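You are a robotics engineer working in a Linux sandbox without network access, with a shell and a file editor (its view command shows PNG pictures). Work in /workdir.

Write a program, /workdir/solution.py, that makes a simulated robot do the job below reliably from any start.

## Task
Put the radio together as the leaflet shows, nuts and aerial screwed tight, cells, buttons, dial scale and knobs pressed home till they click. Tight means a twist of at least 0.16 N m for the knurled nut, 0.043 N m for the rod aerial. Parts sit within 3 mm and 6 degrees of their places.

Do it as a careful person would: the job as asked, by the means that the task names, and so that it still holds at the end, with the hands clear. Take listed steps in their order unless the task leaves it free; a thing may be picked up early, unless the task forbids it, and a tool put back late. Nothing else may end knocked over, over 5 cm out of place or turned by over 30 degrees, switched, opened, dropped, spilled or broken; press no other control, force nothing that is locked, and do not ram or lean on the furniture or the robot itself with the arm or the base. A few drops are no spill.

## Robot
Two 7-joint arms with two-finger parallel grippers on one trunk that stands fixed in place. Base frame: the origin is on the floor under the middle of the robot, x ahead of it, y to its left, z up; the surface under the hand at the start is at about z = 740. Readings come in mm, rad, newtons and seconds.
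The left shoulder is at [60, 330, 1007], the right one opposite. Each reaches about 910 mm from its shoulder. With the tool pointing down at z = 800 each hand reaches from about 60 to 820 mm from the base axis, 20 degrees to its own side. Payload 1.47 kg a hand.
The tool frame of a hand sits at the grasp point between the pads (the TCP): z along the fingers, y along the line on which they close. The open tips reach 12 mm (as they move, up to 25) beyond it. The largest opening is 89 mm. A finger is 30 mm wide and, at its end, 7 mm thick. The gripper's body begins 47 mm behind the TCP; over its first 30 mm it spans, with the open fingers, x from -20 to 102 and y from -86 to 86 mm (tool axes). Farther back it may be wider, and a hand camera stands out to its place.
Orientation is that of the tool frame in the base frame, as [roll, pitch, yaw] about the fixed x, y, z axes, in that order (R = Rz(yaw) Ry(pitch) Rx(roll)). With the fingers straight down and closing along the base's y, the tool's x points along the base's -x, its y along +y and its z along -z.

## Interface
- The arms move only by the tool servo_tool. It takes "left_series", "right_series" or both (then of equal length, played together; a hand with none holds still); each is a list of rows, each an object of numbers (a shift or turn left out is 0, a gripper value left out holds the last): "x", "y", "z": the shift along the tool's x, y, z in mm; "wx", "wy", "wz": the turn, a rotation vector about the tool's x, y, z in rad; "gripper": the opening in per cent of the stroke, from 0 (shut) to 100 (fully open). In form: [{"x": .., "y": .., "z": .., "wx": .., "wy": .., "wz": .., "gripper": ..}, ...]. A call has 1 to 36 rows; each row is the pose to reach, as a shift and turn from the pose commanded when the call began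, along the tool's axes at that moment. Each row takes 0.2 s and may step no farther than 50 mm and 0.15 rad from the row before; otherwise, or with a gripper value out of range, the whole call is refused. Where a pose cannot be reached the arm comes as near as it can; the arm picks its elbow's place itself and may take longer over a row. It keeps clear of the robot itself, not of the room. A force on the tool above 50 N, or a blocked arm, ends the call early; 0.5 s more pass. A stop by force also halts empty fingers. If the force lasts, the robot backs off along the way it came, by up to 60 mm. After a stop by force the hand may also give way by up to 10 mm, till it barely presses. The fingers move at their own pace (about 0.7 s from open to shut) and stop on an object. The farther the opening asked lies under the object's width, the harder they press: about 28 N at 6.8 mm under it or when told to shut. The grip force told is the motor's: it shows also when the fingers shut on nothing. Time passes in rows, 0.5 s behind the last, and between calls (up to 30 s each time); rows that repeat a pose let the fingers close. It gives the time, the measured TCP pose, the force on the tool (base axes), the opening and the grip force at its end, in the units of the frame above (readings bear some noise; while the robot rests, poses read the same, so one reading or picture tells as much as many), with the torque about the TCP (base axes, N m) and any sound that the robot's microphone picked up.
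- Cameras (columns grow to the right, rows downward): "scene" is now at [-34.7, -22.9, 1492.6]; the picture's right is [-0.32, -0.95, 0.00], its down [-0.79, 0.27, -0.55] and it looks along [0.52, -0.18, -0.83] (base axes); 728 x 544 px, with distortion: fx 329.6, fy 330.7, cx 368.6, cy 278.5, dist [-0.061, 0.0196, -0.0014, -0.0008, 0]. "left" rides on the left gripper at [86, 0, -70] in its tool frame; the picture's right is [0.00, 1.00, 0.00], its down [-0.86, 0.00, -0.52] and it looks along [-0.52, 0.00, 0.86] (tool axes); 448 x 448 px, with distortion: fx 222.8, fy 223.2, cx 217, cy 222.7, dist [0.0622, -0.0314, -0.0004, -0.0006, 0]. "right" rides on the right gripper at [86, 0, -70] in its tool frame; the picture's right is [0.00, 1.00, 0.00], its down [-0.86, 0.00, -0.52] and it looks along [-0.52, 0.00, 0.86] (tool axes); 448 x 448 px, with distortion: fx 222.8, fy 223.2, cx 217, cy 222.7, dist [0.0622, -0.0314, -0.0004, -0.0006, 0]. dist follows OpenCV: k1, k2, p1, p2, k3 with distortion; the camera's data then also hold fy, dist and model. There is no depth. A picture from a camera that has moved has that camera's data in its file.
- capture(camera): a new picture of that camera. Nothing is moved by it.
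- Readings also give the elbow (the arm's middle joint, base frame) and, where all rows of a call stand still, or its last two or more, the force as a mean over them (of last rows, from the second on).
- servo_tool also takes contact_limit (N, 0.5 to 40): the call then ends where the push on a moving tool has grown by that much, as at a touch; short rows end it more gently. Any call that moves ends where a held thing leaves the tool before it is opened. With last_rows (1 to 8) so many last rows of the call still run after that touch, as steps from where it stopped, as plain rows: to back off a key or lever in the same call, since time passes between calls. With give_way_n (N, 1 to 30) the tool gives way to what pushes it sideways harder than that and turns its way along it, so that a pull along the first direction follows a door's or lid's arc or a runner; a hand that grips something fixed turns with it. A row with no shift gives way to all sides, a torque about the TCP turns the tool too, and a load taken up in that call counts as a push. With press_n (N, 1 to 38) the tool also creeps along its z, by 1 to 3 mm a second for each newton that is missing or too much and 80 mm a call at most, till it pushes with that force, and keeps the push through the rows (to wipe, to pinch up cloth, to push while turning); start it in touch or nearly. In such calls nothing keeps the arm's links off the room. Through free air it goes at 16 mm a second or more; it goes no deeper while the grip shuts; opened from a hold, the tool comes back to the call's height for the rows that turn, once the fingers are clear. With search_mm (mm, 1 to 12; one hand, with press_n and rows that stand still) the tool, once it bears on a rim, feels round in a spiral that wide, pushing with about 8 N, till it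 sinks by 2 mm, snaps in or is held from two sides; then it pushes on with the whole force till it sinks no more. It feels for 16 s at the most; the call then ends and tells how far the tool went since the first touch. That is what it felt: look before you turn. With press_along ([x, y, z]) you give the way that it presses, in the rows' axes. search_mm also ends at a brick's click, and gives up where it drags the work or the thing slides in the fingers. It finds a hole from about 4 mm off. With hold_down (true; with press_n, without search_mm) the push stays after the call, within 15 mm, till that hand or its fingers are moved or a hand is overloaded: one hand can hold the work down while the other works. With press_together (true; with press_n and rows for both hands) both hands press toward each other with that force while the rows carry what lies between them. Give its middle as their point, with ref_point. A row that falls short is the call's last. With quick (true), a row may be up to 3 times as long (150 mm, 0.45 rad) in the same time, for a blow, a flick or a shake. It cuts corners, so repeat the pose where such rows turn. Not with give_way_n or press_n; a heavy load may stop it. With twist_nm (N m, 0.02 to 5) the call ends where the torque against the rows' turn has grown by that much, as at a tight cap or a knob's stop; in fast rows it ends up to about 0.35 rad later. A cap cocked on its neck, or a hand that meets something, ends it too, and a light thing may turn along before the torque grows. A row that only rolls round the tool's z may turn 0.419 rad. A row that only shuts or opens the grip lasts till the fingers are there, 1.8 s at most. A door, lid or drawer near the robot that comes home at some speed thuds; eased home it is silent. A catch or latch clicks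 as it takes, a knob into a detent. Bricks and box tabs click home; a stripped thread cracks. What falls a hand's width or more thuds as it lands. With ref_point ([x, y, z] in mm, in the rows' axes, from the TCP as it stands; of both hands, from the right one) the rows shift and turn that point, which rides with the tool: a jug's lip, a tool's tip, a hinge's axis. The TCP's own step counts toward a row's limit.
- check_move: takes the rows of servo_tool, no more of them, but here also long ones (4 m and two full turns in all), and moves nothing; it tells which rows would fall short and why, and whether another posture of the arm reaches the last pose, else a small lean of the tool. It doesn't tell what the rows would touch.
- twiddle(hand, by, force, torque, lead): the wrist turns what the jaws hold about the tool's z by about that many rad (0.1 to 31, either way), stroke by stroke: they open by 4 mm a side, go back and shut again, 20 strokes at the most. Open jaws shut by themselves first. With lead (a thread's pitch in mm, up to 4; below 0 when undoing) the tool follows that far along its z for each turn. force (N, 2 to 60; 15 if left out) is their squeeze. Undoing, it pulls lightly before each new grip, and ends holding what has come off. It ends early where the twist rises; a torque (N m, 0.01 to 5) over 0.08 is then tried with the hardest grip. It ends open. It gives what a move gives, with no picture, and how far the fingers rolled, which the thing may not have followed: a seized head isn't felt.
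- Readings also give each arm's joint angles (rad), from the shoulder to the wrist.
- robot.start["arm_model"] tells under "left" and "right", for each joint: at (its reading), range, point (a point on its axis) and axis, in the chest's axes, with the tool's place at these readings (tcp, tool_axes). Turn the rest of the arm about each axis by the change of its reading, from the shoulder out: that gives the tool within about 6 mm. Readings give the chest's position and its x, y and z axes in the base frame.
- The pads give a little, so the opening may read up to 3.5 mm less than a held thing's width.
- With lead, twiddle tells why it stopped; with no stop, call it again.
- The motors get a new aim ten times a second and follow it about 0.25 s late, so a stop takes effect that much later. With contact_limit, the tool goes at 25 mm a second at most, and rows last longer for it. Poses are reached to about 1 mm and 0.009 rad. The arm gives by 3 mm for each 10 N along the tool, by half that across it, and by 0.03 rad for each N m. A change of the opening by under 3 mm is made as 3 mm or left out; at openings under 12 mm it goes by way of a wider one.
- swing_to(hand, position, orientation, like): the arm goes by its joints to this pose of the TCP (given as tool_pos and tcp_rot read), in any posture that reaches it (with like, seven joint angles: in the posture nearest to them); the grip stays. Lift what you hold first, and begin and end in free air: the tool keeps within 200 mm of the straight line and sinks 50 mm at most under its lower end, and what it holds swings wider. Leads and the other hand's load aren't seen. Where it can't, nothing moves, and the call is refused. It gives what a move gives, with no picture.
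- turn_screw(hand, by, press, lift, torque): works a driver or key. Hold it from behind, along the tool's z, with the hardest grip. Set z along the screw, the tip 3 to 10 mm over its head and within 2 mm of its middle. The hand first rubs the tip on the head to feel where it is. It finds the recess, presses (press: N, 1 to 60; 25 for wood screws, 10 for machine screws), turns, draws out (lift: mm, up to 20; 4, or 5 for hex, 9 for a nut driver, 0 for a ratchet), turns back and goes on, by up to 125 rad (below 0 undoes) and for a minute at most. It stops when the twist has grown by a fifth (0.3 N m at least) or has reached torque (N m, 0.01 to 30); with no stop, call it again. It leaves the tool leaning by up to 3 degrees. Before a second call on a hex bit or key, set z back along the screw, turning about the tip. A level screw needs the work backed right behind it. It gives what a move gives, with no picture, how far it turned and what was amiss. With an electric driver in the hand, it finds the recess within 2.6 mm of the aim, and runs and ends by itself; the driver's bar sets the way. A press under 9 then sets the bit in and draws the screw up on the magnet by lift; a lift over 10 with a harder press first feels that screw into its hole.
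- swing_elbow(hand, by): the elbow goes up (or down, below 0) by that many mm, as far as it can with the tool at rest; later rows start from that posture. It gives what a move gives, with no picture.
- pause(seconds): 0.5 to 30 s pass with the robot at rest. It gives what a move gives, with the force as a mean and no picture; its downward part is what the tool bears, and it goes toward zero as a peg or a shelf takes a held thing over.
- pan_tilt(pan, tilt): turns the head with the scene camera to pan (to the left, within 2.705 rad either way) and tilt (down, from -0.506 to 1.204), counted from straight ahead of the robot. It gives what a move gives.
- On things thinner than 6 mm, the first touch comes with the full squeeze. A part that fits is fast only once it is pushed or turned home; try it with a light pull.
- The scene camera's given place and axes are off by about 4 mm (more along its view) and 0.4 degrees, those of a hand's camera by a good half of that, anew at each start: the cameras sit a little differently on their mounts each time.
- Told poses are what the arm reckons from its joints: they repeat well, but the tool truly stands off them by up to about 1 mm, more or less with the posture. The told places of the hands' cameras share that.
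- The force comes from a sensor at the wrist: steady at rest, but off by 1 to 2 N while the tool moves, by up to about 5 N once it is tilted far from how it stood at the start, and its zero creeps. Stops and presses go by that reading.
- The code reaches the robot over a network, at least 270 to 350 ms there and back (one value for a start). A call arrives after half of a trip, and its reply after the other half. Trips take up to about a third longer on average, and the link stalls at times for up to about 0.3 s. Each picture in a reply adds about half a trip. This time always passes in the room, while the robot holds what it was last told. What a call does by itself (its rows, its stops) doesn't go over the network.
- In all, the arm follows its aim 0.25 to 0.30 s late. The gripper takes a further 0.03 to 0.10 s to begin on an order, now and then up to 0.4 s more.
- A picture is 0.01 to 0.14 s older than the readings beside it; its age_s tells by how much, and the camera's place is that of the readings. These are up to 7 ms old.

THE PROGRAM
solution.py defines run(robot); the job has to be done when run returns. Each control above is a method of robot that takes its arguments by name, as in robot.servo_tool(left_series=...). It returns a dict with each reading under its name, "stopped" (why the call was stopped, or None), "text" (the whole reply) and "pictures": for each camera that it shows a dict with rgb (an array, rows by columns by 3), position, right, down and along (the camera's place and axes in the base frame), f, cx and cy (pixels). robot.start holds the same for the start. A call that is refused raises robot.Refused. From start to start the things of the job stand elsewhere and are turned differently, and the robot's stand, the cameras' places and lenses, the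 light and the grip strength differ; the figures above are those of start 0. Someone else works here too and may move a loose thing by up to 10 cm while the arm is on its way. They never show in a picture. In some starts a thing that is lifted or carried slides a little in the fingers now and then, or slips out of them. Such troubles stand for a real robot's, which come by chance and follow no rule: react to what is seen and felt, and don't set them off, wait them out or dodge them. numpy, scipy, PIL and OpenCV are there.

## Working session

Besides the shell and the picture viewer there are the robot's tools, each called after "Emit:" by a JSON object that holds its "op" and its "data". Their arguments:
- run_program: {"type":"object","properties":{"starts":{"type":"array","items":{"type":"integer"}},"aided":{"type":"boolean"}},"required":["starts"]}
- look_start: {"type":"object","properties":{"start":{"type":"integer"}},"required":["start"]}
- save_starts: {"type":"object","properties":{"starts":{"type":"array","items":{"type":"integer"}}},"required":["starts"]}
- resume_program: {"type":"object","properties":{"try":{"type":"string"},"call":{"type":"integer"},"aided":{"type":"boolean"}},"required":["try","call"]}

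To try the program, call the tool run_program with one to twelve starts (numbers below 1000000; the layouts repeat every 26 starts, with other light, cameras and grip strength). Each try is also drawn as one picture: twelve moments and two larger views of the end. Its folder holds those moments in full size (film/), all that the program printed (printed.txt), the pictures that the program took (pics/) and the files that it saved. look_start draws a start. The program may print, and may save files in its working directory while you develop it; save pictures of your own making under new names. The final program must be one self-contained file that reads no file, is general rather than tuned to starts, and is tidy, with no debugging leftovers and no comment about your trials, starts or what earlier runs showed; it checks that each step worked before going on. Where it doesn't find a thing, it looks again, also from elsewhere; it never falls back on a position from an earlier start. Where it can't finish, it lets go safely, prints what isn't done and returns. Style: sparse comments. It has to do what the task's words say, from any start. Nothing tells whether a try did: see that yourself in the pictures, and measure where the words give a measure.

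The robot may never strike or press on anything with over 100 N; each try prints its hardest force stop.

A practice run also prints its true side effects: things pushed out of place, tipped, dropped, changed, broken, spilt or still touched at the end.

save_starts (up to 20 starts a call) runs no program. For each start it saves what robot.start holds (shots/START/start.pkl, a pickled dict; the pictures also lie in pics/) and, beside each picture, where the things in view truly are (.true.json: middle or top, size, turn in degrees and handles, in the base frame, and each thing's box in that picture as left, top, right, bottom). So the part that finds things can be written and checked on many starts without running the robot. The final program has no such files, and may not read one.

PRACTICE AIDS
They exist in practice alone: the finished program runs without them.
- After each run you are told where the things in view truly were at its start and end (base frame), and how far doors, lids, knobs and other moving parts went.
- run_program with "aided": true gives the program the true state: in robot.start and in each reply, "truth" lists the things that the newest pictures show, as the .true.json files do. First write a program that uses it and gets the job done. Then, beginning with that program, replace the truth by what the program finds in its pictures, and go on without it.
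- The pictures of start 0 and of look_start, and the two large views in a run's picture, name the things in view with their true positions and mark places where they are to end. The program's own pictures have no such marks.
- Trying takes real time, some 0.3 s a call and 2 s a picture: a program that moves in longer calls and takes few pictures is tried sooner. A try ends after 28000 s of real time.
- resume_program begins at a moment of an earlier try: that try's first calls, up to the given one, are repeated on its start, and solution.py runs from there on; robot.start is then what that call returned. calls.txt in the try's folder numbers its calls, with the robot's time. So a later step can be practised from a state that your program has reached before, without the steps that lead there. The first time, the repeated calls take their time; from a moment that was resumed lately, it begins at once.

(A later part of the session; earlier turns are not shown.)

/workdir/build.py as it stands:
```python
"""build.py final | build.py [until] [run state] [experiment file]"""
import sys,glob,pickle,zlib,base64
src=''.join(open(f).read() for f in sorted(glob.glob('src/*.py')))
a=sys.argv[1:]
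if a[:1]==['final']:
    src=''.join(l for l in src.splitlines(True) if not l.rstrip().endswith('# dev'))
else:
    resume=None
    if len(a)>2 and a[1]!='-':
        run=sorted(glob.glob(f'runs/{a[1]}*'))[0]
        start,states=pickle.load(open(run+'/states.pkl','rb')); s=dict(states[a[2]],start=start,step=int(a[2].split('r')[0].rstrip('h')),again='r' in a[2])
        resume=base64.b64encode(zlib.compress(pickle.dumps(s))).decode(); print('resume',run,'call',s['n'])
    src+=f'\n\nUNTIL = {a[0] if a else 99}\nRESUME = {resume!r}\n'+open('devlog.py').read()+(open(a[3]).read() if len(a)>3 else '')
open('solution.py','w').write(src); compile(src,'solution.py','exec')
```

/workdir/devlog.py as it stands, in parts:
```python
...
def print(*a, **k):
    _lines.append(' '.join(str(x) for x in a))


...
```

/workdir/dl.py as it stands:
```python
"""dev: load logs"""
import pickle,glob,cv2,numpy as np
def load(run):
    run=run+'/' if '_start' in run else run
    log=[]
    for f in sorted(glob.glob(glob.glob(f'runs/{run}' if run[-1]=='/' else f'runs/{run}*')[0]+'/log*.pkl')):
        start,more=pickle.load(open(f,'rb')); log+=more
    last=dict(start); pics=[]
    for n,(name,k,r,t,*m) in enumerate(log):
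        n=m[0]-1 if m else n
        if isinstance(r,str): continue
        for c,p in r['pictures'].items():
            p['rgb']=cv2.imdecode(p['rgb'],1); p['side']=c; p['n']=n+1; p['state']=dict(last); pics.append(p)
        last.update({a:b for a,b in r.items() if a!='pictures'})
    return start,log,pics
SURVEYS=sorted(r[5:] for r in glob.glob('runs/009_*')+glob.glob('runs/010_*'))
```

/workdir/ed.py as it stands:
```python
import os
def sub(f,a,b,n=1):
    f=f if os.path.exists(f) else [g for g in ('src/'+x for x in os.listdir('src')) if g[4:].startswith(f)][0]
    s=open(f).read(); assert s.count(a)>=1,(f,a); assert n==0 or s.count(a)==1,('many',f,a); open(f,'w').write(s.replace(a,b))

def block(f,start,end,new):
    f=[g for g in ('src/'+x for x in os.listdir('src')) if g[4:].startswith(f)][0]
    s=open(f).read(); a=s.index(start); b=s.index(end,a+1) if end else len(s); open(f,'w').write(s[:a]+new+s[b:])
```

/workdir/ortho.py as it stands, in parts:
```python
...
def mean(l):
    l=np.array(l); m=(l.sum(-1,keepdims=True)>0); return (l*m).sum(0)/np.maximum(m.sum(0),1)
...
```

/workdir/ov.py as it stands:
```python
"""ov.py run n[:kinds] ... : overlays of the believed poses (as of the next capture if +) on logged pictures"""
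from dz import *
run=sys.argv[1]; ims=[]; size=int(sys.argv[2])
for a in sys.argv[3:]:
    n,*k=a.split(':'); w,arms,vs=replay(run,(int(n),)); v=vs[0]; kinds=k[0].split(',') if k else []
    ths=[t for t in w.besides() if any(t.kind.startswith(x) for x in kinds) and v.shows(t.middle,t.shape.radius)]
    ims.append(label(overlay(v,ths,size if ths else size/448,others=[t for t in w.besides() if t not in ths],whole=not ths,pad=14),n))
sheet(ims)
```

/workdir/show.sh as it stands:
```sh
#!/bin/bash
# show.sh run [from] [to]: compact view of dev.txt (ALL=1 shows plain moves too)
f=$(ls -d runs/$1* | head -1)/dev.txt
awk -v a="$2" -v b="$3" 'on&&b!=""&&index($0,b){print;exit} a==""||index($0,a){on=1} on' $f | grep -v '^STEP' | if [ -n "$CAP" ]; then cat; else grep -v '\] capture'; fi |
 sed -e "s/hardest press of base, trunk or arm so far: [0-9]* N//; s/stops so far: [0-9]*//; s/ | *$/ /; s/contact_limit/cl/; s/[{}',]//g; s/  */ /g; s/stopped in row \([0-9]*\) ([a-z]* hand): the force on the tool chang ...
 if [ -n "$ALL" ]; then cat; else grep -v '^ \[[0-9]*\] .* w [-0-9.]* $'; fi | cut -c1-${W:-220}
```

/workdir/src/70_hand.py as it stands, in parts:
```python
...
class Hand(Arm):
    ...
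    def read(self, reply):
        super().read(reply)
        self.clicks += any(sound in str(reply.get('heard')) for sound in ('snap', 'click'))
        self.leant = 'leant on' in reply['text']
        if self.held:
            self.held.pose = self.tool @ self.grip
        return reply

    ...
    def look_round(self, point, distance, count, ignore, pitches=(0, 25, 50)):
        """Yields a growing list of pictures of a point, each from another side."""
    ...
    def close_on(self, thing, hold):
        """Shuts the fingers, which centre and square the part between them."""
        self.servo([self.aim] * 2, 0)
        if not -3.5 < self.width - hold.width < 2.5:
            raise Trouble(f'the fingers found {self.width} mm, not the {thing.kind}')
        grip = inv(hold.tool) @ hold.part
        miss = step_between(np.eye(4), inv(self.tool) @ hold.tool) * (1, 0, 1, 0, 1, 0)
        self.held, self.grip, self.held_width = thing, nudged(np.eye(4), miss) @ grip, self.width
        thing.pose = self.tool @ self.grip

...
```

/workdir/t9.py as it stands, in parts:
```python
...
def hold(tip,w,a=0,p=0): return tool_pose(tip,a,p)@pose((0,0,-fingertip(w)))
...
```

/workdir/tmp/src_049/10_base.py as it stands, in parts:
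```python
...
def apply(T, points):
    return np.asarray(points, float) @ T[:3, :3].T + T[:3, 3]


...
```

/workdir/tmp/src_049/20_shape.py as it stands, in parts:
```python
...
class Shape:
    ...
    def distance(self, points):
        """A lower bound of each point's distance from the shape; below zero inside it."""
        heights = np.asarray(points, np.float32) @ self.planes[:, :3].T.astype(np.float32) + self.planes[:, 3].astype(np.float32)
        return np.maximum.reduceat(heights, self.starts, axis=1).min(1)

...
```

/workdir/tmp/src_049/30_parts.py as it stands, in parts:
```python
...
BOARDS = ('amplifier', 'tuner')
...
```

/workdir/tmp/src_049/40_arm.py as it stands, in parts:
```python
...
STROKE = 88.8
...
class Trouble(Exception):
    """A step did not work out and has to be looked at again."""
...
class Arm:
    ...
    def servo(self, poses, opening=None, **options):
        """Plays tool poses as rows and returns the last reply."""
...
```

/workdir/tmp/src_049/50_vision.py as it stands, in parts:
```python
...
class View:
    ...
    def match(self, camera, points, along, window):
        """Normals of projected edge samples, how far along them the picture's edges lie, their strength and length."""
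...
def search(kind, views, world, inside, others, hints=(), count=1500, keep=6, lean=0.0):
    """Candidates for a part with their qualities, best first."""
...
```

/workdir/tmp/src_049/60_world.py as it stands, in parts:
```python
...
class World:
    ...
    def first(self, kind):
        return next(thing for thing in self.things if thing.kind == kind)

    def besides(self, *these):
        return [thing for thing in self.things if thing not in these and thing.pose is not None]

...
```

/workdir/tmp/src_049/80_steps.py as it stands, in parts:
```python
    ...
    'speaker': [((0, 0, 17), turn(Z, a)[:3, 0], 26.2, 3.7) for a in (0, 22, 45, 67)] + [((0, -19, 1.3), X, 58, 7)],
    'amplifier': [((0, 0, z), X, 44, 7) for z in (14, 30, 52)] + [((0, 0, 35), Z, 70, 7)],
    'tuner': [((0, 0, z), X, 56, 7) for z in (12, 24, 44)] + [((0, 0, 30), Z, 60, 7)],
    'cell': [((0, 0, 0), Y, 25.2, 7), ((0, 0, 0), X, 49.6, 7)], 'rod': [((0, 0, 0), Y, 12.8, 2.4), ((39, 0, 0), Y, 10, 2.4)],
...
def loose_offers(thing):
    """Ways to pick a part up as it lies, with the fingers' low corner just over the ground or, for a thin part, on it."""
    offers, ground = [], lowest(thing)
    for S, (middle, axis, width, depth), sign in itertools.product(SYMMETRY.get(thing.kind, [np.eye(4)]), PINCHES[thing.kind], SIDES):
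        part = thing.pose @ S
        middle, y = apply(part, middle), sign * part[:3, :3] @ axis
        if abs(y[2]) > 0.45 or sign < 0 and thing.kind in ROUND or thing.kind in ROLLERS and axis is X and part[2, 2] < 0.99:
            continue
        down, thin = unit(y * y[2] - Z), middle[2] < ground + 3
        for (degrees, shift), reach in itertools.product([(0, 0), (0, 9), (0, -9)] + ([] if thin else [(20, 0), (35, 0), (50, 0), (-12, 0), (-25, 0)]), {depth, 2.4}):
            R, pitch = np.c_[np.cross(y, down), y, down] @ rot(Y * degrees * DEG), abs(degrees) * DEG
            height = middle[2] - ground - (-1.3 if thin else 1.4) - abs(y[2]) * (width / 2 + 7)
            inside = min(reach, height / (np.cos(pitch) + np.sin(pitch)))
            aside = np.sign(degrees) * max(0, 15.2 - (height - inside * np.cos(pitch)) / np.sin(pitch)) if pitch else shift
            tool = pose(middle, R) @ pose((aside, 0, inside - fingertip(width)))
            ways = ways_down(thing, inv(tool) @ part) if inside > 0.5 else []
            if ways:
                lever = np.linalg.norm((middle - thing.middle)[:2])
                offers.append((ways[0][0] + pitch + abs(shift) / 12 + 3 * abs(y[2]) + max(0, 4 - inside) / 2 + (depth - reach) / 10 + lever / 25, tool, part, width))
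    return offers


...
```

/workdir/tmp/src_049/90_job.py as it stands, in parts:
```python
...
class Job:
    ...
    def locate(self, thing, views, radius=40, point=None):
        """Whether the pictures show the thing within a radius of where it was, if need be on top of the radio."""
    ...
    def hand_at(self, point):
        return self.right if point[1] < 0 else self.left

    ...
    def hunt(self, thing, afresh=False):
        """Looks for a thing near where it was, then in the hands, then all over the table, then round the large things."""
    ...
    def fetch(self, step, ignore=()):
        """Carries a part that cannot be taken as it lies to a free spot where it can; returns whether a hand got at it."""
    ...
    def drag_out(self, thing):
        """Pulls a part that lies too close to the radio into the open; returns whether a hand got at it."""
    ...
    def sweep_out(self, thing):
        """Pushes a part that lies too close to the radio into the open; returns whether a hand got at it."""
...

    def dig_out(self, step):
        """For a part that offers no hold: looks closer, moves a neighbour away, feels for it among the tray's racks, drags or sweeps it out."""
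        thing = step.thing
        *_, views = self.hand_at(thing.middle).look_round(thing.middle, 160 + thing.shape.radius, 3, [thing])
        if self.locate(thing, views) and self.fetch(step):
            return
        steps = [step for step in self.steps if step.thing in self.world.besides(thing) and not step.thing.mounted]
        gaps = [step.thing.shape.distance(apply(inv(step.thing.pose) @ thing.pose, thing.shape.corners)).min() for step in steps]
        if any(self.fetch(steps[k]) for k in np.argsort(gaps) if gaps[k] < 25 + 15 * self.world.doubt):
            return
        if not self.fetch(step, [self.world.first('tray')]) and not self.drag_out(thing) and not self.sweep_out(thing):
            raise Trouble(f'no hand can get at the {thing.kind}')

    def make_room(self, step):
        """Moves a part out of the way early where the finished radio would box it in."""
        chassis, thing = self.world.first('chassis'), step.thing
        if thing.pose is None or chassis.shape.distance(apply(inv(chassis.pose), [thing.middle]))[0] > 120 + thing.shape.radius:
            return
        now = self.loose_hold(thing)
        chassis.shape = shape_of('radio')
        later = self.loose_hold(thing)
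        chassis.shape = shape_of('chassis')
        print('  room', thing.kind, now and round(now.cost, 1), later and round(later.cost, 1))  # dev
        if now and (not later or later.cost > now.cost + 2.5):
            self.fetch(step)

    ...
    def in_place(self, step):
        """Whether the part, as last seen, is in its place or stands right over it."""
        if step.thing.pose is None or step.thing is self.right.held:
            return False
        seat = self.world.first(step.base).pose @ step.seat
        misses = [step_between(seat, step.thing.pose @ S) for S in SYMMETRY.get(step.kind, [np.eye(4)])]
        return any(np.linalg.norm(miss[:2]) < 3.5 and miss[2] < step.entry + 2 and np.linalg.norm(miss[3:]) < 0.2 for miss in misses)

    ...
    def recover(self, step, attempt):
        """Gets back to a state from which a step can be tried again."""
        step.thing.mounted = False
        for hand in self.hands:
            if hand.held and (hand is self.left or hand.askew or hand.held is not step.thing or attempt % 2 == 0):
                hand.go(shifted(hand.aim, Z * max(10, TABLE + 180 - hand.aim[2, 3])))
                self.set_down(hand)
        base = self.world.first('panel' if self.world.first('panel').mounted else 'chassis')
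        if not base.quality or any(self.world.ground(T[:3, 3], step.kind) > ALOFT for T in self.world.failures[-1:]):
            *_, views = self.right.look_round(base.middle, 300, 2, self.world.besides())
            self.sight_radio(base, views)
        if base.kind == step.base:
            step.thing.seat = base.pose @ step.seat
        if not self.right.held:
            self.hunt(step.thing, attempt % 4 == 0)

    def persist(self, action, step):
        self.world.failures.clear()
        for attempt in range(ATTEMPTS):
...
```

```bash
cd /workdir; CAP=1 ./show.sh 050_start114 "=== 3" | cut -c1-150 | head -70; echo; grep -h carried runs/050*/dev.txt | python3 -c "
import sys,re,numpy as np
R=[[float(x) for x in re.findall(r'-?[\d.]+',l)] for l in sys.stdin]; R=np.array(R); print(len(R),R[:,0].mean(),R[:,1].max(),np.abs(R[:,2:]).max(0),(np.abs(R[:,2:]).max(1)>0.25).mean())"
```

```text
=== 3 tuner at call 125
 [130] capture right
 [134] capture right
 [136] capture right
 locate tuner True 0.55 [654.17 -89.83 777.96] moved [0.3 -0.43 -0.04] tilt 1.9 
 [142] 276.7 swing r [550.5 -291.1 969.9] F [-0.2 -0.7 0.5] w 0.0 heard: thud | stopped (right hand): the held thing left the tool the measured one
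tuner: the tuner has slipped out of the right hand
 [147] capture right
 locate tuner False
 [149] capture right
 locate tuner False
 [153] capture right
 locate tuner False
 [155] capture right
 [157] capture right
 [159] capture right
 [161] capture right
 [163] capture right
 [165] capture right
 [167] capture right
 [169] capture right
 [171] capture left
 [174] capture left
 [176] capture left
 [178] capture left
 fetch tuner 
 [183] capture right
 [185] capture right
 locate tuner True 0.71 [626.1 -341.71 745.42] moved [0.03 0.09 0.27] tilt 90.3 
 [187] 355.3 servo r 6 cl: 5 [633.4 -335.3 771.9] F [-0.5 0.3 1.5] w 77.5 TOUCH 6
 [188] 356.7 servo r 2 cl: 5 [633.5 -335.7 771.9] F [-0.9 -0.1 2.1] w 78.0 TOUCH 2
tuner: the right hand met something over the tuner
 [191] capture right
 locate tuner True 0.74 [630.65 -338.7 749.58] moved [4.55 3.01 -0.42] tilt 75.5 
 fetch tuner 
 [195] capture right
 [199] capture right
 locate tuner False
 locate tuner True 0.49 [626.22 -341.65 745.15] moved [-4.43 -2.95 -4.43] tilt 90.0 
 [202] capture right
 [204] capture right
 locate tuner True 0.8 [626.25 -341.79 745.49] moved [0.03 -0.14 0.34] tilt 90.7 
tuner: the fingers found 18.8 mm not the tuner
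 [211] capture right
 locate tuner False
 [213] capture right
 locate tuner True 0.55 [629. -344.22 745.15] moved [2.75 -2.43 -4.85] tilt 90.0 
 fetch tuner 
 [216] capture right
 [218] capture right
 locate tuner True 0.72 [629.07 -343.72 745.15] moved [0.07 0.5 0.] tilt 90.0 
 [220] 411.0 servo r 6 cl: 5 [636.4 -337.3 771.4] F [-0.3 -0.1 0.8] w 78.4 TOUCH 6
 [221] 412.4 servo r 2 cl: 5 [635.7 -336.8 771.6] F [-0.5 -0.2 1.0] w 78.4 TOUCH 2
tuner: the right hand met something over the tuner
 [225] capture right
 [227] capture right
 [229] capture right
 [231] capture right
 [233] capture right
 [235] capture right
 [237] capture right
 [239] capture right
 [242] capture left
 [244] capture left
 [246] capture left
 [248] capture left
 fetch tuner 
 [252] capture right
 [254] capture right
 locate tuner True 0.85 [628.9 -344.38 745.38] moved [-0.2 -0.52 0.23] tilt 90.0 

113 21.486725663716815 2.1 [0.64 0.17 0.7  0.03 0.44 0.09 0.29] 0.4247787610619469
```

```bash
cd /workdir && python3 ov.py 050_start114 448 130 147 183 185 185:tuner,handle 204 216 254:tuner,handle; ./show.sh 050_start114 "=== 3" | grep -v "^ \[" | cut -c1-120 | tail -48
```

```text
tuner: the right hand met something over the tuner
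 locate tuner True 0.74 [630.65 -338.7 749.58] moved [4.55 3.01 -0.42] tilt 75.5 
 fetch tuner 
 locate tuner False
 locate tuner True 0.49 [626.22 -341.65 745.15] moved [-4.43 -2.95 -4.43] tilt 90.0 
 locate tuner True 0.8 [626.25 -341.79 745.49] moved [0.03 -0.14 0.34] tilt 90.7 
tuner: the fingers found 18.8 mm not the tuner
 locate tuner False
 locate tuner True 0.55 [629. -344.22 745.15] moved [2.75 -2.43 -4.85] tilt 90.0 
 fetch tuner 
 locate tuner True 0.72 [629.07 -343.72 745.15] moved [0.07 0.5 0.] tilt 90.0 
tuner: the right hand met something over the tuner
 fetch tuner 
 locate tuner True 0.85 [628.9 -344.38 745.38] moved [-0.2 -0.52 0.23] tilt 90.0 
tuner: the fingers found 18.8 mm not the tuner
 locate tuner True 0.8 [630.94 -346.81 745.49] moved [2.04 -2.43 -4.51] tilt 90.9 
 fetch tuner 
 locate tuner True 0.84 [631.19 -346.87 745.41] moved [0.25 -0.06 -0.08] tilt 90.1 
tuner: the fingers found 18.4 mm not the tuner
 locate tuner True 0.8 [632.25 -350.84 745.47] moved [1.06 -3.97 -4.53] tilt 90.4 
 fetch tuner 
 locate tuner True 0.72 [633.01 -350.55 745.27] moved [0.75 0.29 -0.2] tilt 89.3 
tuner: the fingers found 0.0 mm not the tuner
 locate tuner True 0.83 [610. -348.12 745.25] moved [-23.01 2.43 -4.75] tilt 89.7 
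 fetch tuner 
 locate tuner True 0.48 [610.53 -347.76 745.92] moved [0.53 0.36 0.67] tilt 89.0 
tuner: the fingers found 42.4 mm not the tuner
 fetch tuner 
 locate tuner True 0.54 [610.9 -344.41 745.52] moved [-0.14 0.3 0.28] tilt 90.6 
tuner: the fingers found 42.4 mm not the tuner
 locate tuner True 0.45 [610.1 -346.22 745.34] moved [-0.8 -1.8 -4.66] tilt 90.3 
 locate tuner True 0.52 [610.41 -346.62 745.39] moved [-0.5 -2.21 -4.61] tilt 89.6 BARE
 locate tuner True 0.76 [610.82 -347.38 745.46] moved [-0.09 -2.97 -4.54] tilt 89.2 
 fetch tuner 
 locate tuner True 0.82 [611.1 -347.6 745.26] moved [0.28 -0.22 -0.2] tilt 90.2 
tuner: the fingers found 42.4 mm not the tuner
 locate tuner True 0.76 [616.88 -347.35 757.35] moved [5.78 0.24 7.35] tilt 63.0 
 fetch tuner 
 locate tuner True 0.85 [611.37 -348.47 745.15] moved [-5.51 -1.12 -12.2] tilt 90.0 
 locate tuner True 0.41 [611.29 -348.65 745.15] moved [-0.07 -0.18 0.] tilt 90.0 
 tight [7. 7. 7. 5.]
tuner: the fingers found 42.4 mm not the tuner
 locate tuner True 0.84 [610.22 -349.49 745.15] moved [-1.07 -0.84 -4.85] tilt 90.0 
 fetch tuner 
 locate tuner True 0.4 [610.61 -349.43 745.15] moved [0.39 0.06 0.] tilt 90.0 
tuner: the fingers found 42.4 mm not the tuner
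the tuner could not be fitted
Not done: tuner cell cell cell rod cabinet panel handle nut nut red button yellow button blue button dial scale volume k
```

View /workdir/tmp/a.png

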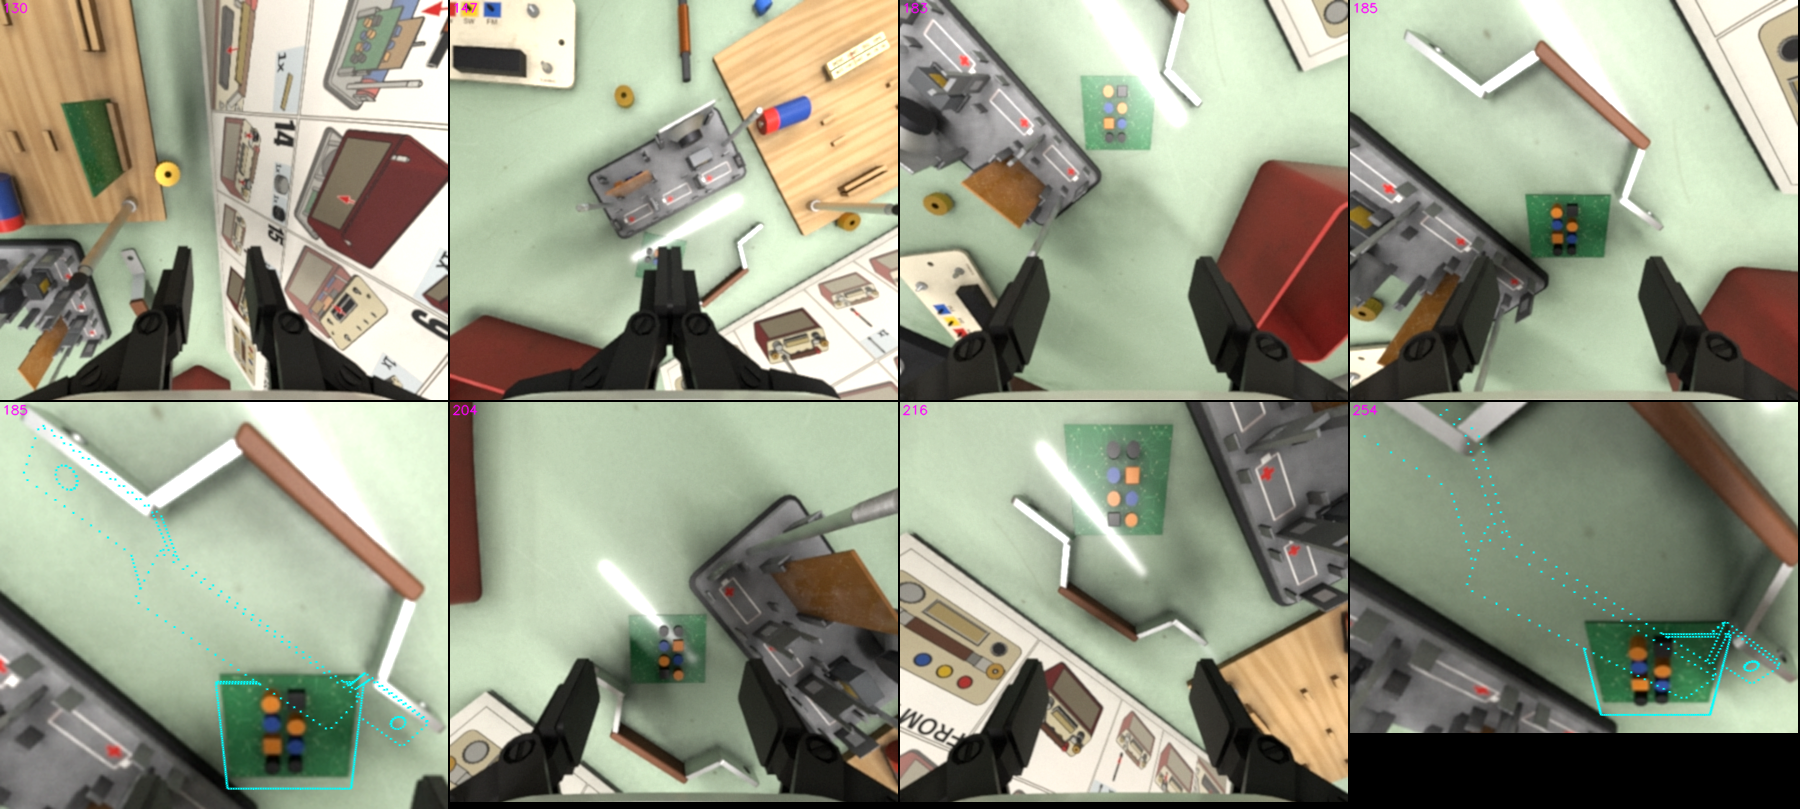

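```bash
cd /workdir && ALL=1 ./show.sh 050_start114 "=== 3" | grep -B2 "fingers found" | cut -c1-120; ALL=1 ./show.sh 050_start119 "=== 2" "=== 3" | grep -A1 -B2 " g0 \|locate" | grep " g0 \|locate\|cl:\|^amp" | cut -c1-120
```

```text
 [208] 389.4 servo r 1 g78 [626.0 -343.4 769.8] F [0.3 0.1 -0.1] w 78.4 
 [209] 390.5 servo r 1 [623.3 -345.3 791.9] F [0.7 0.2 -0.2] w 78.4 
tuner: the fingers found 18.8 mm not the tuner
--
 [258] 476.4 servo r 1 g78 [628.5 -345.7 770.3] F [0.7 0.4 0.1] w 78.4 
 [259] 477.6 servo r 1 [626.7 -346.1 791.3] F [0.8 0.2 0.0] w 78.4 
tuner: the fingers found 18.8 mm not the tuner
--
 [269] 495.0 servo r 1 g78 [636.9 -341.6 770.3] F [0.6 0.5 0.2] w 78.0 
 [270] 496.1 servo r 1 [633.9 -340.8 790.6] F [0.9 0.8 0.6] w 78.0 
tuner: the fingers found 18.4 mm not the tuner
--
 [282] 516.3 servo r 1 g78 [642.5 -343.3 779.5] F [-0.4 -0.1 0.4] w 77.5 
 [283] 517.3 servo r 1 [635.3 -344.5 782.3] F [-0.1 0.3 0.2] w 77.5 
tuner: the fingers found 0.0 mm not the tuner
--
 [297] 538.7 servo r 1 g74 [596.5 -344.4 765.0] F [-0.3 -0.1 0.2] w 74.0 
 [298] 539.8 servo r 1 [596.1 -343.0 793.0] F [-0.4 0.2 0.2] w 74.0 
tuner: the fingers found 42.4 mm not the tuner
--
 [334] 598.6 servo r 1 g74 [610.1 -344.8 766.3] F [-0.4 0.4 0.7] w 74.4 
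 [335] 599.6 servo r 1 [610.0 -344.9 793.8] F [-0.3 0.2 0.5] w 74.4 
tuner: the fingers found 42.4 mm not the tuner
--
 [348] 622.2 servo r 1 g74 [609.2 -347.0 768.2] F [0.4 0.6 0.7] w 74.4 
 [349] 623.2 servo r 1 [608.7 -347.1 796.1] F [0.4 0.6 0.6] w 74.0 
tuner: the fingers found 42.4 mm not the tuner
--
 [369] 655.8 servo r 1 g74 [617.7 -349.8 764.2] F [0.1 0.4 0.8] w 74.4 
 [370] 656.8 servo r 1 [616.5 -349.9 791.6] F [0.0 0.1 0.6] w 74.4 
tuner: the fingers found 42.4 mm not the tuner
--
 [382] 676.1 servo r 1 g74 [604.8 -348.2 764.1] F [-0.1 0.3 0.8] w 74.4 
 [383] 677.1 servo r 1 [604.5 -348.2 791.7] F [0.2 -0.1 0.9] w 74.4 
tuner: the fingers found 42.4 mm not the tuner
 locate amplifier True 0.66 [654.79 -62.31 782.95] moved [1.76 0.72 -0.05] tilt 4.0 
 [114] 238.4 servo r 6 cl: 5 [656.2 -62.5 826.7] F [0.1 -0.4 -0.4] w 20.0 
 [115] 240.1 servo r 2 g0 [655.8 -62.5 826.8] F [-1.4 -0.4 -0.3] w 1.5 
amplifier: the amplifier has slipped out of the right hand
 locate amplifier True 0.69 [621.21 -42.4 753.37] moved [-31.15 19.51 -4.63] tilt 92.1 
 locate amplifier True 0.75 [622.79 -41.06 754.25] moved [1.57 1.34 0.88] tilt 92.1 
 [132] 267.6 servo l 6 cl: 5 [627.3 -36.6 779.5] F [-0.1 0.1 -0.2] w 61.4 
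 [133] 269.6 servo l 2 g0 [627.0 -35.7 780.1] F [0.3 0.2 1.7] w 44.0 
 locate amplifier True 0.65 [626.85 -45.45 754.65] moved [5.08 -10.47 -3.35] tilt 97.2 
 locate amplifier True 0.59 [628.58 -45.18 755.62] moved [1.73 0.26 0.97] tilt 97.0 
 [154] 308.4 servo l 2 cl: 6 [620.1 -34.4 805.6] F [0.0 0.2 0.1] w 62.2 
 [155] 310.5 servo l 6 cl: 5 [619.1 -39.2 778.1] F [0.1 0.7 0.1] w 62.2 
 [156] 312.4 servo l 2 g0 [621.9 -35.5 783.0] F [0.1 0.6 -0.4] w 0.0 stopped in row 2 (left hand): the held thing left t
 locate amplifier True 0.66 [628.55 -41.83 753.56] moved [-0.03 3.35 -4.44] tilt 98.4 
 locate amplifier True 0.7 [626.27 -42.92 753.31] moved [-2.28 -1.08 -0.25] tilt 98.4 
 [175] 348.4 servo l 2 cl: 6 [622.2 -38.8 807.4] F [-0.6 0.7 -0.5] w 62.2 
 [176] 350.5 servo l 6 cl: 5 [622.4 -40.0 779.4] F [-0.2 0.8 -0.1] w 62.2 
 [177] 352.5 servo l 2 g0 [624.6 -38.8 783.9] F [-0.6 0.6 1.4] w 0.0 stopped in row 1 (left hand): the held thing left t
 locate amplifier True 0.71 [627.65 -47.2 753.97] moved [-0.68 -0.5 -0.34] tilt 81.7 
 [214] 412.8 servo l 6 cl: 5 [635.2 -46.6 781.3] F [-0.4 1.0 -0.3] w 53.6 
 [215] 414.8 servo l 2 g0 [635.6 -47.3 782.9] F [-1.3 0.9 2.8] w 44.0 
 [231] 438.9 servo r 6 cl: 5 [427.0 -52.8 995.8] F [-0.1 -0.3 -0.7] w 20.0 
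 [232] 440.4 servo r 2 g0 [426.8 -52.8 995.5] F [-0.2 -0.6 -0.7] w 1.5 
```

```bash
cd /workdir && python3 - <<'E'
import glob,re
for f in sorted(glob.glob('runs/0[2-5]*/dev.txt')):
    L=open(f).read().split('\n'); last=None
    for i,l in enumerate(L):
        m=re.match(r'  locate (tuner|amplifier|dial scale) True ([\d.]+) \[ *([-\d.]+) +([-\d.]+) +([-\d.]+) *\].*tilt ([\d.]+)',l)
        if m: last=m
        elif l.startswith('  locate') and 'True' in l or l.startswith('===') or l.startswith('  meet'): last=None
        if ' g0 ' in l and 'servo' in l and last and float(last[5])<757 and (last[1]=='dial scale' and float(last[5])<753 or last[1]!='dial scale' and abs(float(last[6])-90)<4):
            a=re.search(r'\] [\d.]+ servo (\w).*\[([-\d., ]+)\] F \[([-\d., ]+)\] w ([-\d.]+)',L[i-1]); b=re.search(r'\[([-\d., ]+)\] F \[([-\d., ]+)\] w ([-\d.]+)',l)
            if a and b: print(f[5:-8],last[1][:4],a[1],last[5],'z',a[2].split(',')[2],'Fz',a[3].split(',')[2],'w',a[4],'->',b[1].split(',')[2],b[2].split(',')[2],b[3],'FAIL' if 'found' in L[i+1] else '')
            last=None
E
```

```text
027_start2 dial r 741.9 z  757.5 Fz  0.4 w 84.0 ->  759.8  6.4 68.0 
028_start13 dial r 749.9 z  766.7 Fz  -0.7 w 86.1 ->  767.6  1.2 68.1 
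028_start15 dial r 749.9 z  766.6 Fz  0.8 w 86.3 ->  767.6  2.9 68.1 
028_start15 dial l 749.9 z  765.9 Fz  -0.2 w 85.5 ->  767.3  2.1 68.1 
028_start17 tune l 753.13 z  769.6 Fz  0.0 w 74.1 ->  773.5  8.1 0.0 
028_start17 tune l 753.14 z  769.5 Fz  0.1 w 73.5 ->  773.7  7.8 0.0 
028_start17 tune l 752.82 z  768.1 Fz  0.2 w 73.5 ->  769.3  0.2 56.1 
028_start17 dial l 749.9 z  772.3 Fz  1.1 w 35.3 ->  773.1  2.2 18.0 
028_start19 dial r 749.9 z  765.9 Fz  0.8 w 85.9 ->  767.3  3.2 67.9 
028_start21 dial r 749.9 z  768.4 Fz  3.9 w 86.5 ->  779.9  19.6 0.0 
028_start21 dial r 749.9 z  767.0 Fz  0.7 w 86.5 ->  767.6  3.5 67.9 
028_start23 tune l 752.9 z  771.9 Fz  -0.4 w 66.0 ->  773.4  1.9 56.1 
029_start40 dial r 747.14 z  763.4 Fz  0.7 w 85.7 ->  765.1  3.9 68.0 
029_start40 dial r 741.9 z  758.7 Fz  0.1 w 84.0 ->  759.8  5.3 68.0 
029_start44 dial r 741.9 z  758.7 Fz  1.0 w 84.0 ->  759.2  1.1 68.0 
033_start34 dial l 741.9 z  757.8 Fz  0.1 w 85.7 ->  760.1  3.6 68.0 
033_start34 dial l 741.9 z  765.1 Fz  0.8 w 36.1 ->  765.9  2.9 17.9 
033_start34 dial r 741.9 z  758.1 Fz  -0.4 w 84.0 ->  759.0  2.3 68.0 
036_start53 ampl l 745.15 z  765.7 Fz  0.7 w 61.9 ->  765.8  0.6 43.9 
044_start95 dial r 749.9 z  766.6 Fz  0.0 w 85.5 ->  767.5  2.7 68.0 
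045_start89 dial r 741.9 z  758.2 Fz  -0.6 w 86.0 ->  759.5  1.8 68.0 
045_start89 dial r 741.9 z  758.3 Fz  -0.5 w 84.1 ->  759.5  2.3 68.0 
050_start114 tune r 745.49 z  767.1 Fz  0.1 w 77.5 ->  770.1  6.2 18.8 
050_start114 tune r 745.38 z  766.4 Fz  0.3 w 78.4 ->  770.5  6.8 18.8 
050_start114 tune r 745.41 z  767.4 Fz  0.3 w 78.4 ->  770.6  5.2 18.4 
050_start114 tune r 745.27 z  771.8 Fz  2.6 w 78.4 ->  779.6  12.9 0.0 
050_start114 tune r 745.92 z  765.3 Fz  0.5 w 73.6 ->  765.9  2.6 42.4 
050_start114 tune r 745.52 z  765.5 Fz  0.8 w 74.0 ->  768.0  3.8 42.4 
050_start114 tune r 745.26 z  768.6 Fz  0.9 w 74.4 ->  768.2  0.7 42.4 
050_start114 tune r 745.15 z  764.0 Fz  0.8 w 74.4 ->  765.4  3.1 42.4 
050_start114 tune r 745.15 z  763.8 Fz  1.0 w 74.4 ->  765.4  4.5 42.4 
050_start119 ampl l 754.25 z  779.5 Fz  -0.2 w 61.4 ->  780.1  1.7 44.0 
```

```bash
cd /workdir && python3 - <<'E'
from ed import *
sub('80',"+ [((0, 0, 35), Z, 70, 7)],","+ [((0, 0, 35), Z, 70, 7), ((0, -5, 35), X, 31, 4), ((0, -5, 35), Z, 31, 4)],")
sub('80',"+ [((0, 0, 30), Z, 60, 7)],","+ [((0, 0, 30), Z, 60, 7), ((0, -5, 30), X, 42.4, 4), ((0, -5, 30), Z, 19, 4)],")
sub('80','''        part = thing.pose @ S
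        middle, y = apply(part, middle), sign''','''        part = thing.pose @ S
        if thing.kind in BOARDS and middle[1] and part[2, 1] > -0.9:
            continue  # its components do not face up
        middle, y = apply(part, middle), sign''')
sub('70','''        """Shuts the fingers, which centre and square the part between them."""
        self.servo([self.aim] * 2, 0)
        if not -3.5 < self.width - hold.width < 2.5:''','''        """Shuts the fingers, which centre and square the part between them; they may ride over a board's edges and take its components."""
        self.servo([self.aim] * 2, 0)
        if not min(hold.width - 3.5, 15 if thing.kind in BOARDS else STROKE) < self.width < hold.width + 2.5:''')
block('90',"    def dig_out(self, step):","    def make_room(",'''    def clear_round(self, thing):
        """Moves one of the loose parts next to a thing away; returns whether there was one to be had."""
        steps = [step for step in self.steps if step.thing in self.world.besides(thing) and not step.thing.mounted]
        gaps = [step.thing.shape.distance(apply(inv(step.thing.pose) @ thing.pose, thing.shape.corners)).min() for step in steps]
        return any(self.fetch(steps[k]) for k in np.argsort(gaps) if gaps[k] < 25 + 15 * self.world.doubt)

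    def dig_out(self, step):
        """For a part that offers no hold: looks closer, moves a neighbour away, feels for it among the tray's racks, drags or sweeps it out."""
        thing = step.thing
        *_, views = self.hand_at(thing.middle).look_round(thing.middle, 160 + thing.shape.radius, 3, [thing])
        if not (self.locate(thing, views) and self.fetch(step) or self.clear_round(thing)
                or self.fetch(step, [self.world.first('tray')]) or self.drag_out(thing) or self.sweep_out(thing)):
            raise Trouble(f'no hand can get at the {thing.kind}')

''')
sub('90','''            self.hunt(step.thing, attempt % 4 == 0)
''','''            self.hunt(step.thing, attempt % 4 == 0)
            if len(self.world.failures) > 2 and attempt % 3 == 1 and not self.in_place(step) and not self.clear_round(step.thing):
                self.drag_out(step.thing)
''')
E
python3 -c "
import pickle
s,st=pickle.load(open('runs/050_start114/states.pkl','rb')); print(list(st))"; python3 build.py 4 050_start114 3r1
```

```text
['0', '0h', '1', '1h', '2', '2h', '3', '3h', '3r1', '3r2', '3r3', '3r4', '3r5', '3r6', '3r7', '3r8', '3r9', '3r10', '3r11']
resume runs/050_start114 call 143
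```

Emit:
{"op": "resume_program", "data": {"try": "050_start114", "call": 143, "aided": true}}

```text
start 114: the program ran to its end; ended at 449 s after 98 calls; force stops 0; side effects: none; picture: runs/051_start114/film.png
truly, at the start (base frame, mm): radio chassis middle [540.0, -282.0, 796.0], turned -93.0 degrees; transformer middle [407.0, -76.0, 751.0], turned -83.0 degrees; square speaker middle [283.0, 143.0, 750.0], turned -137.0 degrees; amplifier board middle [654.0, -13.0, 783.0], turned -90.0 degrees; tuner board middle [655.0, -89.0, 778.0], turned -90.0 degrees; ferrite rod middle [413.0, -187.0, 746.0], turned -26.0 degrees; radio cabinet middle [667.0, -554.0, 784.0], turned 42.0 degrees; control panel middle [315.0, -374.0, 750.0], turned 56.0 degrees; carrying handle middle [653.0, -296.0, 758.0], turned -79.0 degrees; radio cell middle [549.0, -141.0, 761.0], turned -100.0 degrees; radio cell middle [702.0, 73.0, 758.0], turned -157.0 degrees; radio cell middle [775.0, 119.0, 753.0], turned 166.0 degrees; knurled nut middle [696.0, -120.0, 748.0], turned 146.0 degrees; knurled nut middle [439.0, -280.0, 746.0], turned 19.0 degrees; red band button middle [501.0, 65.0, 754.0], turned -40.0 degrees; yellow band button middle [560.0, 215.0, 746.0], turned -11.0 degrees
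truly, at the end (base frame, mm): radio chassis middle [539.0, -282.0, 796.0], turned -92.0 degrees; transformer middle [542.0, -241.0, 762.0], turned 87.0 degrees; square speaker middle [516.0, -243.0, 780.0], turned -2.0 degrees; amplifier board middle [530.0, -320.0, 786.0], turned -92.0 degrees; tuner board middle [505.0, -321.0, 781.0], turned -92.0 degrees; ferrite rod middle [413.0, -187.0, 746.0], turned -26.0 degrees; radio cabinet middle [667.0, -554.0, 784.0], turned 42.0 degrees; control panel middle [315.0, -374.0, 750.0], turned 56.0 degrees; carrying handle middle [680.0, -292.0, 748.0], turned -79.0 degrees; radio cell middle [549.0, -141.0, 761.0], turned -101.0 degrees; radio cell middle [702.0, 73.0, 758.0], turned -156.0 degrees; radio cell middle [775.0, 119.0, 753.0], turned 166.0 degrees; knurled nut middle [696.0, -120.0, 748.0], turned 147.0 degrees; knurled nut middle [439.0, -280.0, 746.0], turned 19.0 degrees; red band button middle [501.0, 65.0, 754.0], turned -41.0 degrees; yellow band button middle [560.0, 215.0, 746.0], turned -11.0 degrees
1 done; tuner: the right hand met something over the tuner / tuner: the tuner has slipped out of the right hand ; real 206 cpu 18 MB 151 calls 241 in calls 189
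```

```bash
cd /workdir && ALL=1 ./show.sh 051_start114 | grep -v '^ \[[0-9]*\] [0-9.]* \(swing\|servo . [0-9]* \[\)' | cut -c1-150 | head -70; cat mkdrop.py
```

```text
 locate tuner False
 locate tuner False
 locate tuner True 0.45 [625.91 -341.7 745.28] moved [78.39 -56.24 -16.04] tilt 90.6 BARE
=== 3 tuner at call 153
 fetch tuner 
 [154] 305.2 servo r 1 g78 [547.6 -156.1 877.1] F [0.7 0.5 -0.1] w 77.5 
 locate tuner True 0.7 [626.06 -341.81 745.34] moved [0.15 -0.11 0.06] tilt 89.7 
 [161] 318.5 servo r 1 g78 [632.1 -335.3 792.1] F [0.2 0.1 0.0] w 77.5 
 [162] 320.7 servo r 6 cl: 5 [633.2 -335.4 771.7] F [-0.9 0.4 1.6] w 77.5 TOUCH 6
tuner: the right hand met something over the tuner
 locate tuner True 0.74 [630.56 -339. 749.2] moved [4.51 2.81 -0.8] tilt 104.5 
 fetch tuner 
 [166] 326.4 servo r 1 g74 [631.7 -339.9 922.6] F [-0.2 -0.1 -0.1] w 73.6 
 locate tuner True 0.75 [626.27 -341.56 745.15] moved [-4.29 -2.56 -4.05] tilt 90.0 
 tight [7. 7. 3. 5.]
 [172] 336.3 servo r 1 g29 [634.4 -335.9 810.2] F [-0.2 -0.2 -0.2] w 29.1 
 [173] 337.9 servo r 4 cl: 6 [626.3 -341.9 795.1] F [-0.2 -0.1 -0.1] w 29.1 
 [174] 339.9 servo r 6 cl: 5 [626.0 -341.7 767.0] F [-0.2 -0.2 0.3] w 29.1 
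 [175] 341.4 servo r 2 g0 [626.2 -341.7 767.1] F [0.0 -0.3 0.3] w 18.8 
 [178] 345.7 pause r seconds: 0.8 [626.2 -341.7 815.6] F [-0.1 -0.3 -0.3] w 0.0 
tuner: the tuner has slipped out of the right hand
 locate tuner True 0.42 [623.07 -318.13 745.15] moved [-3.24 23.47 -4.85] tilt 90.0 BARE
 locate tuner True 0.69 [623.37 -317.38 745.15] moved [-2.94 24.22 -4.85] tilt 90.0 
 fetch tuner 
 [183] 355.8 servo r 1 g37 [631.9 -344.8 923.7] F [0.0 -0.2 0.1] w 36.9 
 locate tuner True 0.79 [623.05 -317.12 745.15] moved [-0.32 0.26 0.] tilt 90.0 
 [189] 363.4 servo r 1 g78 [622.6 -317.0 796.0] F [-0.2 -0.2 0.3] w 78.0 
 [190] 365.4 servo r 6 cl: 5 [623.1 -317.1 768.1] F [0.0 0.1 0.2] w 78.0 
 [191] 367.2 servo r 2 g0 [623.2 -317.1 768.3] F [-0.2 0.0 0.1] w 18.8 
 [197] 378.1 servo r 8 cl: 2.5 [330.5 90.4 768.4] F [-0.1 -0.2 0.4] w 18.8 TOUCH 8
 [198] 379.6 servo r 2 g35 [330.5 90.4 768.3] F [-0.1 -0.4 0.2] w 34.8 
 [200] 382.8 servo l 1 g74 [300.4 429.7 1060.0] F [-0.7 -0.2 0.0] w 73.6 
 locate tuner True 0.9 [332.37 89.09 745.15] moved [2.37 -0.91 0.] tilt 90.0 
 [209] 397.4 servo l 1 g60 [332.8 89.7 793.3] F [-0.7 -0.1 0.5] w 60.8 
 [210] 399.6 servo l 6 cl: 5 [332.9 89.1 765.7] F [-0.5 0.0 0.3] w 60.8 
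 [211] 401.2 servo l 2 g0 [332.8 89.1 765.9] F [-0.5 -0.1 0.1] w 42.4 
 meet 0.8096282477182299 [443.47 -148.69 976.13] [0.32 -0.56 -0.77] [0.38 -0.66 0.64] [-0.38 0.66 -0.64 0.87 0.5 -0.]
 [215] 408.7 servo r 1 g20 [329.7 -639.7 1059.7] F [-0.2 -0.1 0.2] w 20.0 
 UNFREE [-99 -99 -99 -99 -99 -99 -99 -99]
 [223] 417.7 pause r seconds: 0.5 [480.4 -222.5 1012.2] F [1.1 0.5 -0.1] w 20.0 
 passed [-1.29 -0.9 0.92 1.98 4.04 3.68]
 [225] 420.8 servo r 6 cl: 5 [465.4 -188.3 981.6] F [1.2 0.0 0.1] w 20.0 
 [226] 422.2 servo r 2 g0 [465.4 -188.5 981.6] F [1.4 0.2 0.0] w 1.6 
 [227] 423.6 servo l 2 g58 [443.6 -148.0 975.7] F [-0.7 -0.3 -0.3] w 58.4 
 load kept 0.41 [-0. -0.04 -0. -0.08 0. -2.12]
 radio 0.54 [-0.4 0.01 -0.78 -2.81]
 [234] 437.0 servo r 16 cl: 4 [508.9 -320.7 851.3] F [-0.1 -0.1 0.3] w 1.6 
 load kept 0.46 [-0.01 0.06 -0.01 0.24 0.04 -1.01]
 radio 0.56 [0.37 -0.07 0.53 -0.63]
 at entry 0 0 [-0.54 0.11 0.58 -1.2 -3.7 6.19]
 [237] 442.5 servo r 16 cl: 5 [509.6 -321.1 819.9] F [-1.1 0.3 3.9] w 1.6 
 down 0.4 [-0.06 0.38 0.38 -2.21 -5.7 4.18] [-1.1 0.3 3.9]
 [238] 444.2 servo r 2 g8 [509.7 -321.3 819.9] F [-0.3 0.2 0.0] w 8.0 
 radio 0.57 [-0.21 0.01 0.29 2.2]
 inspect 0.5 0.6 [0.21 -0.12 0.05 8.29 -4.19 -3.72]
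"""mkdrop.py start:kinds ... -> tmp/drop.py ; kinds comma separated prefixes or 'all' / 'small'"""
import sys,pickle
spec={}
for a in sys.argv[1:]:
    s,k=a.split(':'); st=pickle.load(open(f'shots/{s}/start.pkl','rb')); spec[tuple(st['right_tool_pos']+st['left_tool_pos'])]=(int(s),k.split(','))
open('tmp/drop.py','w').write(f'\nSPEC = {spec!r}\n'+open('e8.py').read())
```

```bash
cd /workdir && ALL=1 CAP=1 ./show.sh 051_start114 " meet" "passed" | cut -c1-150; grep -h UNFREE runs/049*/dev.txt runs/050*/dev.txt; cat e8.py; cat > h5.py <<'E'
from dz import *
run='051_start114'
start,log,pics=dl.load(run)
print([ (p['n']) for p in pics][-8:])
E
python3 h5.py
```

```text
 meet 0.8096282477182299 [443.47 -148.69 976.13] [0.32 -0.56 -0.77] [0.38 -0.66 0.64] [-0.38 0.66 -0.64 0.87 0.5 -0.]
 [213] 404.0 servo l 2 [333.3 89.6 870.3] F [-0.3 -0.4 -0.2] w 42.4 
 [214] 406.7 swing l [443.7 -148.9 976.4] F [-0.7 -0.3 -0.7] w 42.4 
 [215] 408.7 servo r 1 g20 [329.7 -639.7 1059.7] F [-0.2 -0.1 0.2] w 20.0 
 [216] 410.6 swing r [472.9 -297.6 953.2] F [1.4 0.0 0.2] w 20.0 
 [217] capture right
 [218] 412.9 servo r 5 [417.2 -204.9 1083.3] F [1.3 0.4 -0.1] w 20.0 
 [219] capture right
 UNFREE [-99 -99 -99 -99 -99 -99 -99 -99]
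 [220] 414.8 swing r [480.4 -222.7 1079.6] F [1.2 0.5 -0.3] w 20.0 
 [221] 416.0 servo r 2 [480.5 -222.8 1012.0] F [1.3 0.3 0.0] w 20.0 
 [222] capture right
 [223] 417.7 pause r seconds: 0.5 [480.4 -222.5 1012.2] F [1.1 0.5 -0.1] w 20.0 
 passed [-1.29 -0.9 0.92 1.98 4.04 3.68]
  UNFREE [-14, -14, -14, -14, -14, -14, -14, -14]
  UNFREE [-5, -5, -5, -5, -5, -5, -5, -5]
  UNFREE [-6, -6, -6, -6, -6, -6, -6, -6]
  UNFREE [-4, -4, -4, -4, -4, -4, -4, -4]
  UNFREE [-9, -9, -9, -9, -9, -9, -9, -9]
  UNFREE [-11, -11, -11, -11, -11, -10, -9, -9]
  UNFREE [-9, -9, -9, -9, -9, -9, -9, -9]
  UNFREE [-8, -8, -8, -8, -13, -8, -8, -8]
  UNFREE [-99, -3, -2, 0, -3, -6, -4, -8]
  UNFREE [-1, -1, -1, -1, -1, -5, -16, -99]

_lift, _screw, _do2, DROPPED = Hand.lift, Job.screw, Job.do, set()


def _spec():
    here = np.r_[LOG.start['right_tool_pos'], LOG.start['left_tool_pos']]
    return next((v for k, v in SPEC.items() if np.abs(here - k).max() < 1.5), (0, []))


def _drop_lift(self):
    _lift(self)
    seed, kinds = _spec(); thing = self.held
    wanted = 'all' in kinds or 'small' in kinds and thing.kind not in ('cabinet', 'panel') or any(thing.kind.startswith(k) for k in kinds)
    if wanted and thing not in DROPPED and not (thing.kind == 'cell' and any(t.kind == 'cell' for t in DROPPED)):
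        DROPPED.add(thing)
        rng = np.random.default_rng(seed * 100 + JOB.world.things.index(thing))
        self.glide(shifted(self.aim, Z * (10 if thing.kind in LARGE else 35)))
        for _ in range(20):
            a = rng.uniform(0, 6.28); T = nudged(self.aim, np.r_[rng.uniform(-25, 25, 2), 0, np.array([np.cos(a), np.sin(a), 0]) * rng.uniform(0.2, 0.3 if thing.kind in LARGE else 0.8)])
            if np.isfinite(self.solve(T, self.joints)[1][0]) and self.clearance([T]) > 5:
                self.glide(T); break
        print('  DROP', thing.kind)
        self.let_go(self.width + 10); self.call('pause', seconds=1.0)
        raise Trouble('test drop')


def _quick_screw(self, step):
    return _screw(self, step) if not _spec()[1] else True


def _do_on(self, step):
    try:
        _do2(self, step)
    except Trouble as e:
        if not _spec()[1] or step.kind in ('cabinet', 'panel'): raise
        print('Not fitted', step.kind); step.thing.mounted = False
        for hand in self.hands:
            if hand.held: self.set_down(hand)


def _prep(self, _p=Job.prepare):
    global ATTEMPTS
    if _spec()[1]: ATTEMPTS = 5
    _p(self)


Hand.lift, Job.screw, Job.do, Job.prepare = _drop_lift, _quick_screw, _do_on, _prep
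[206, 208, 217, 219, 222, 232, 235, 241]
```

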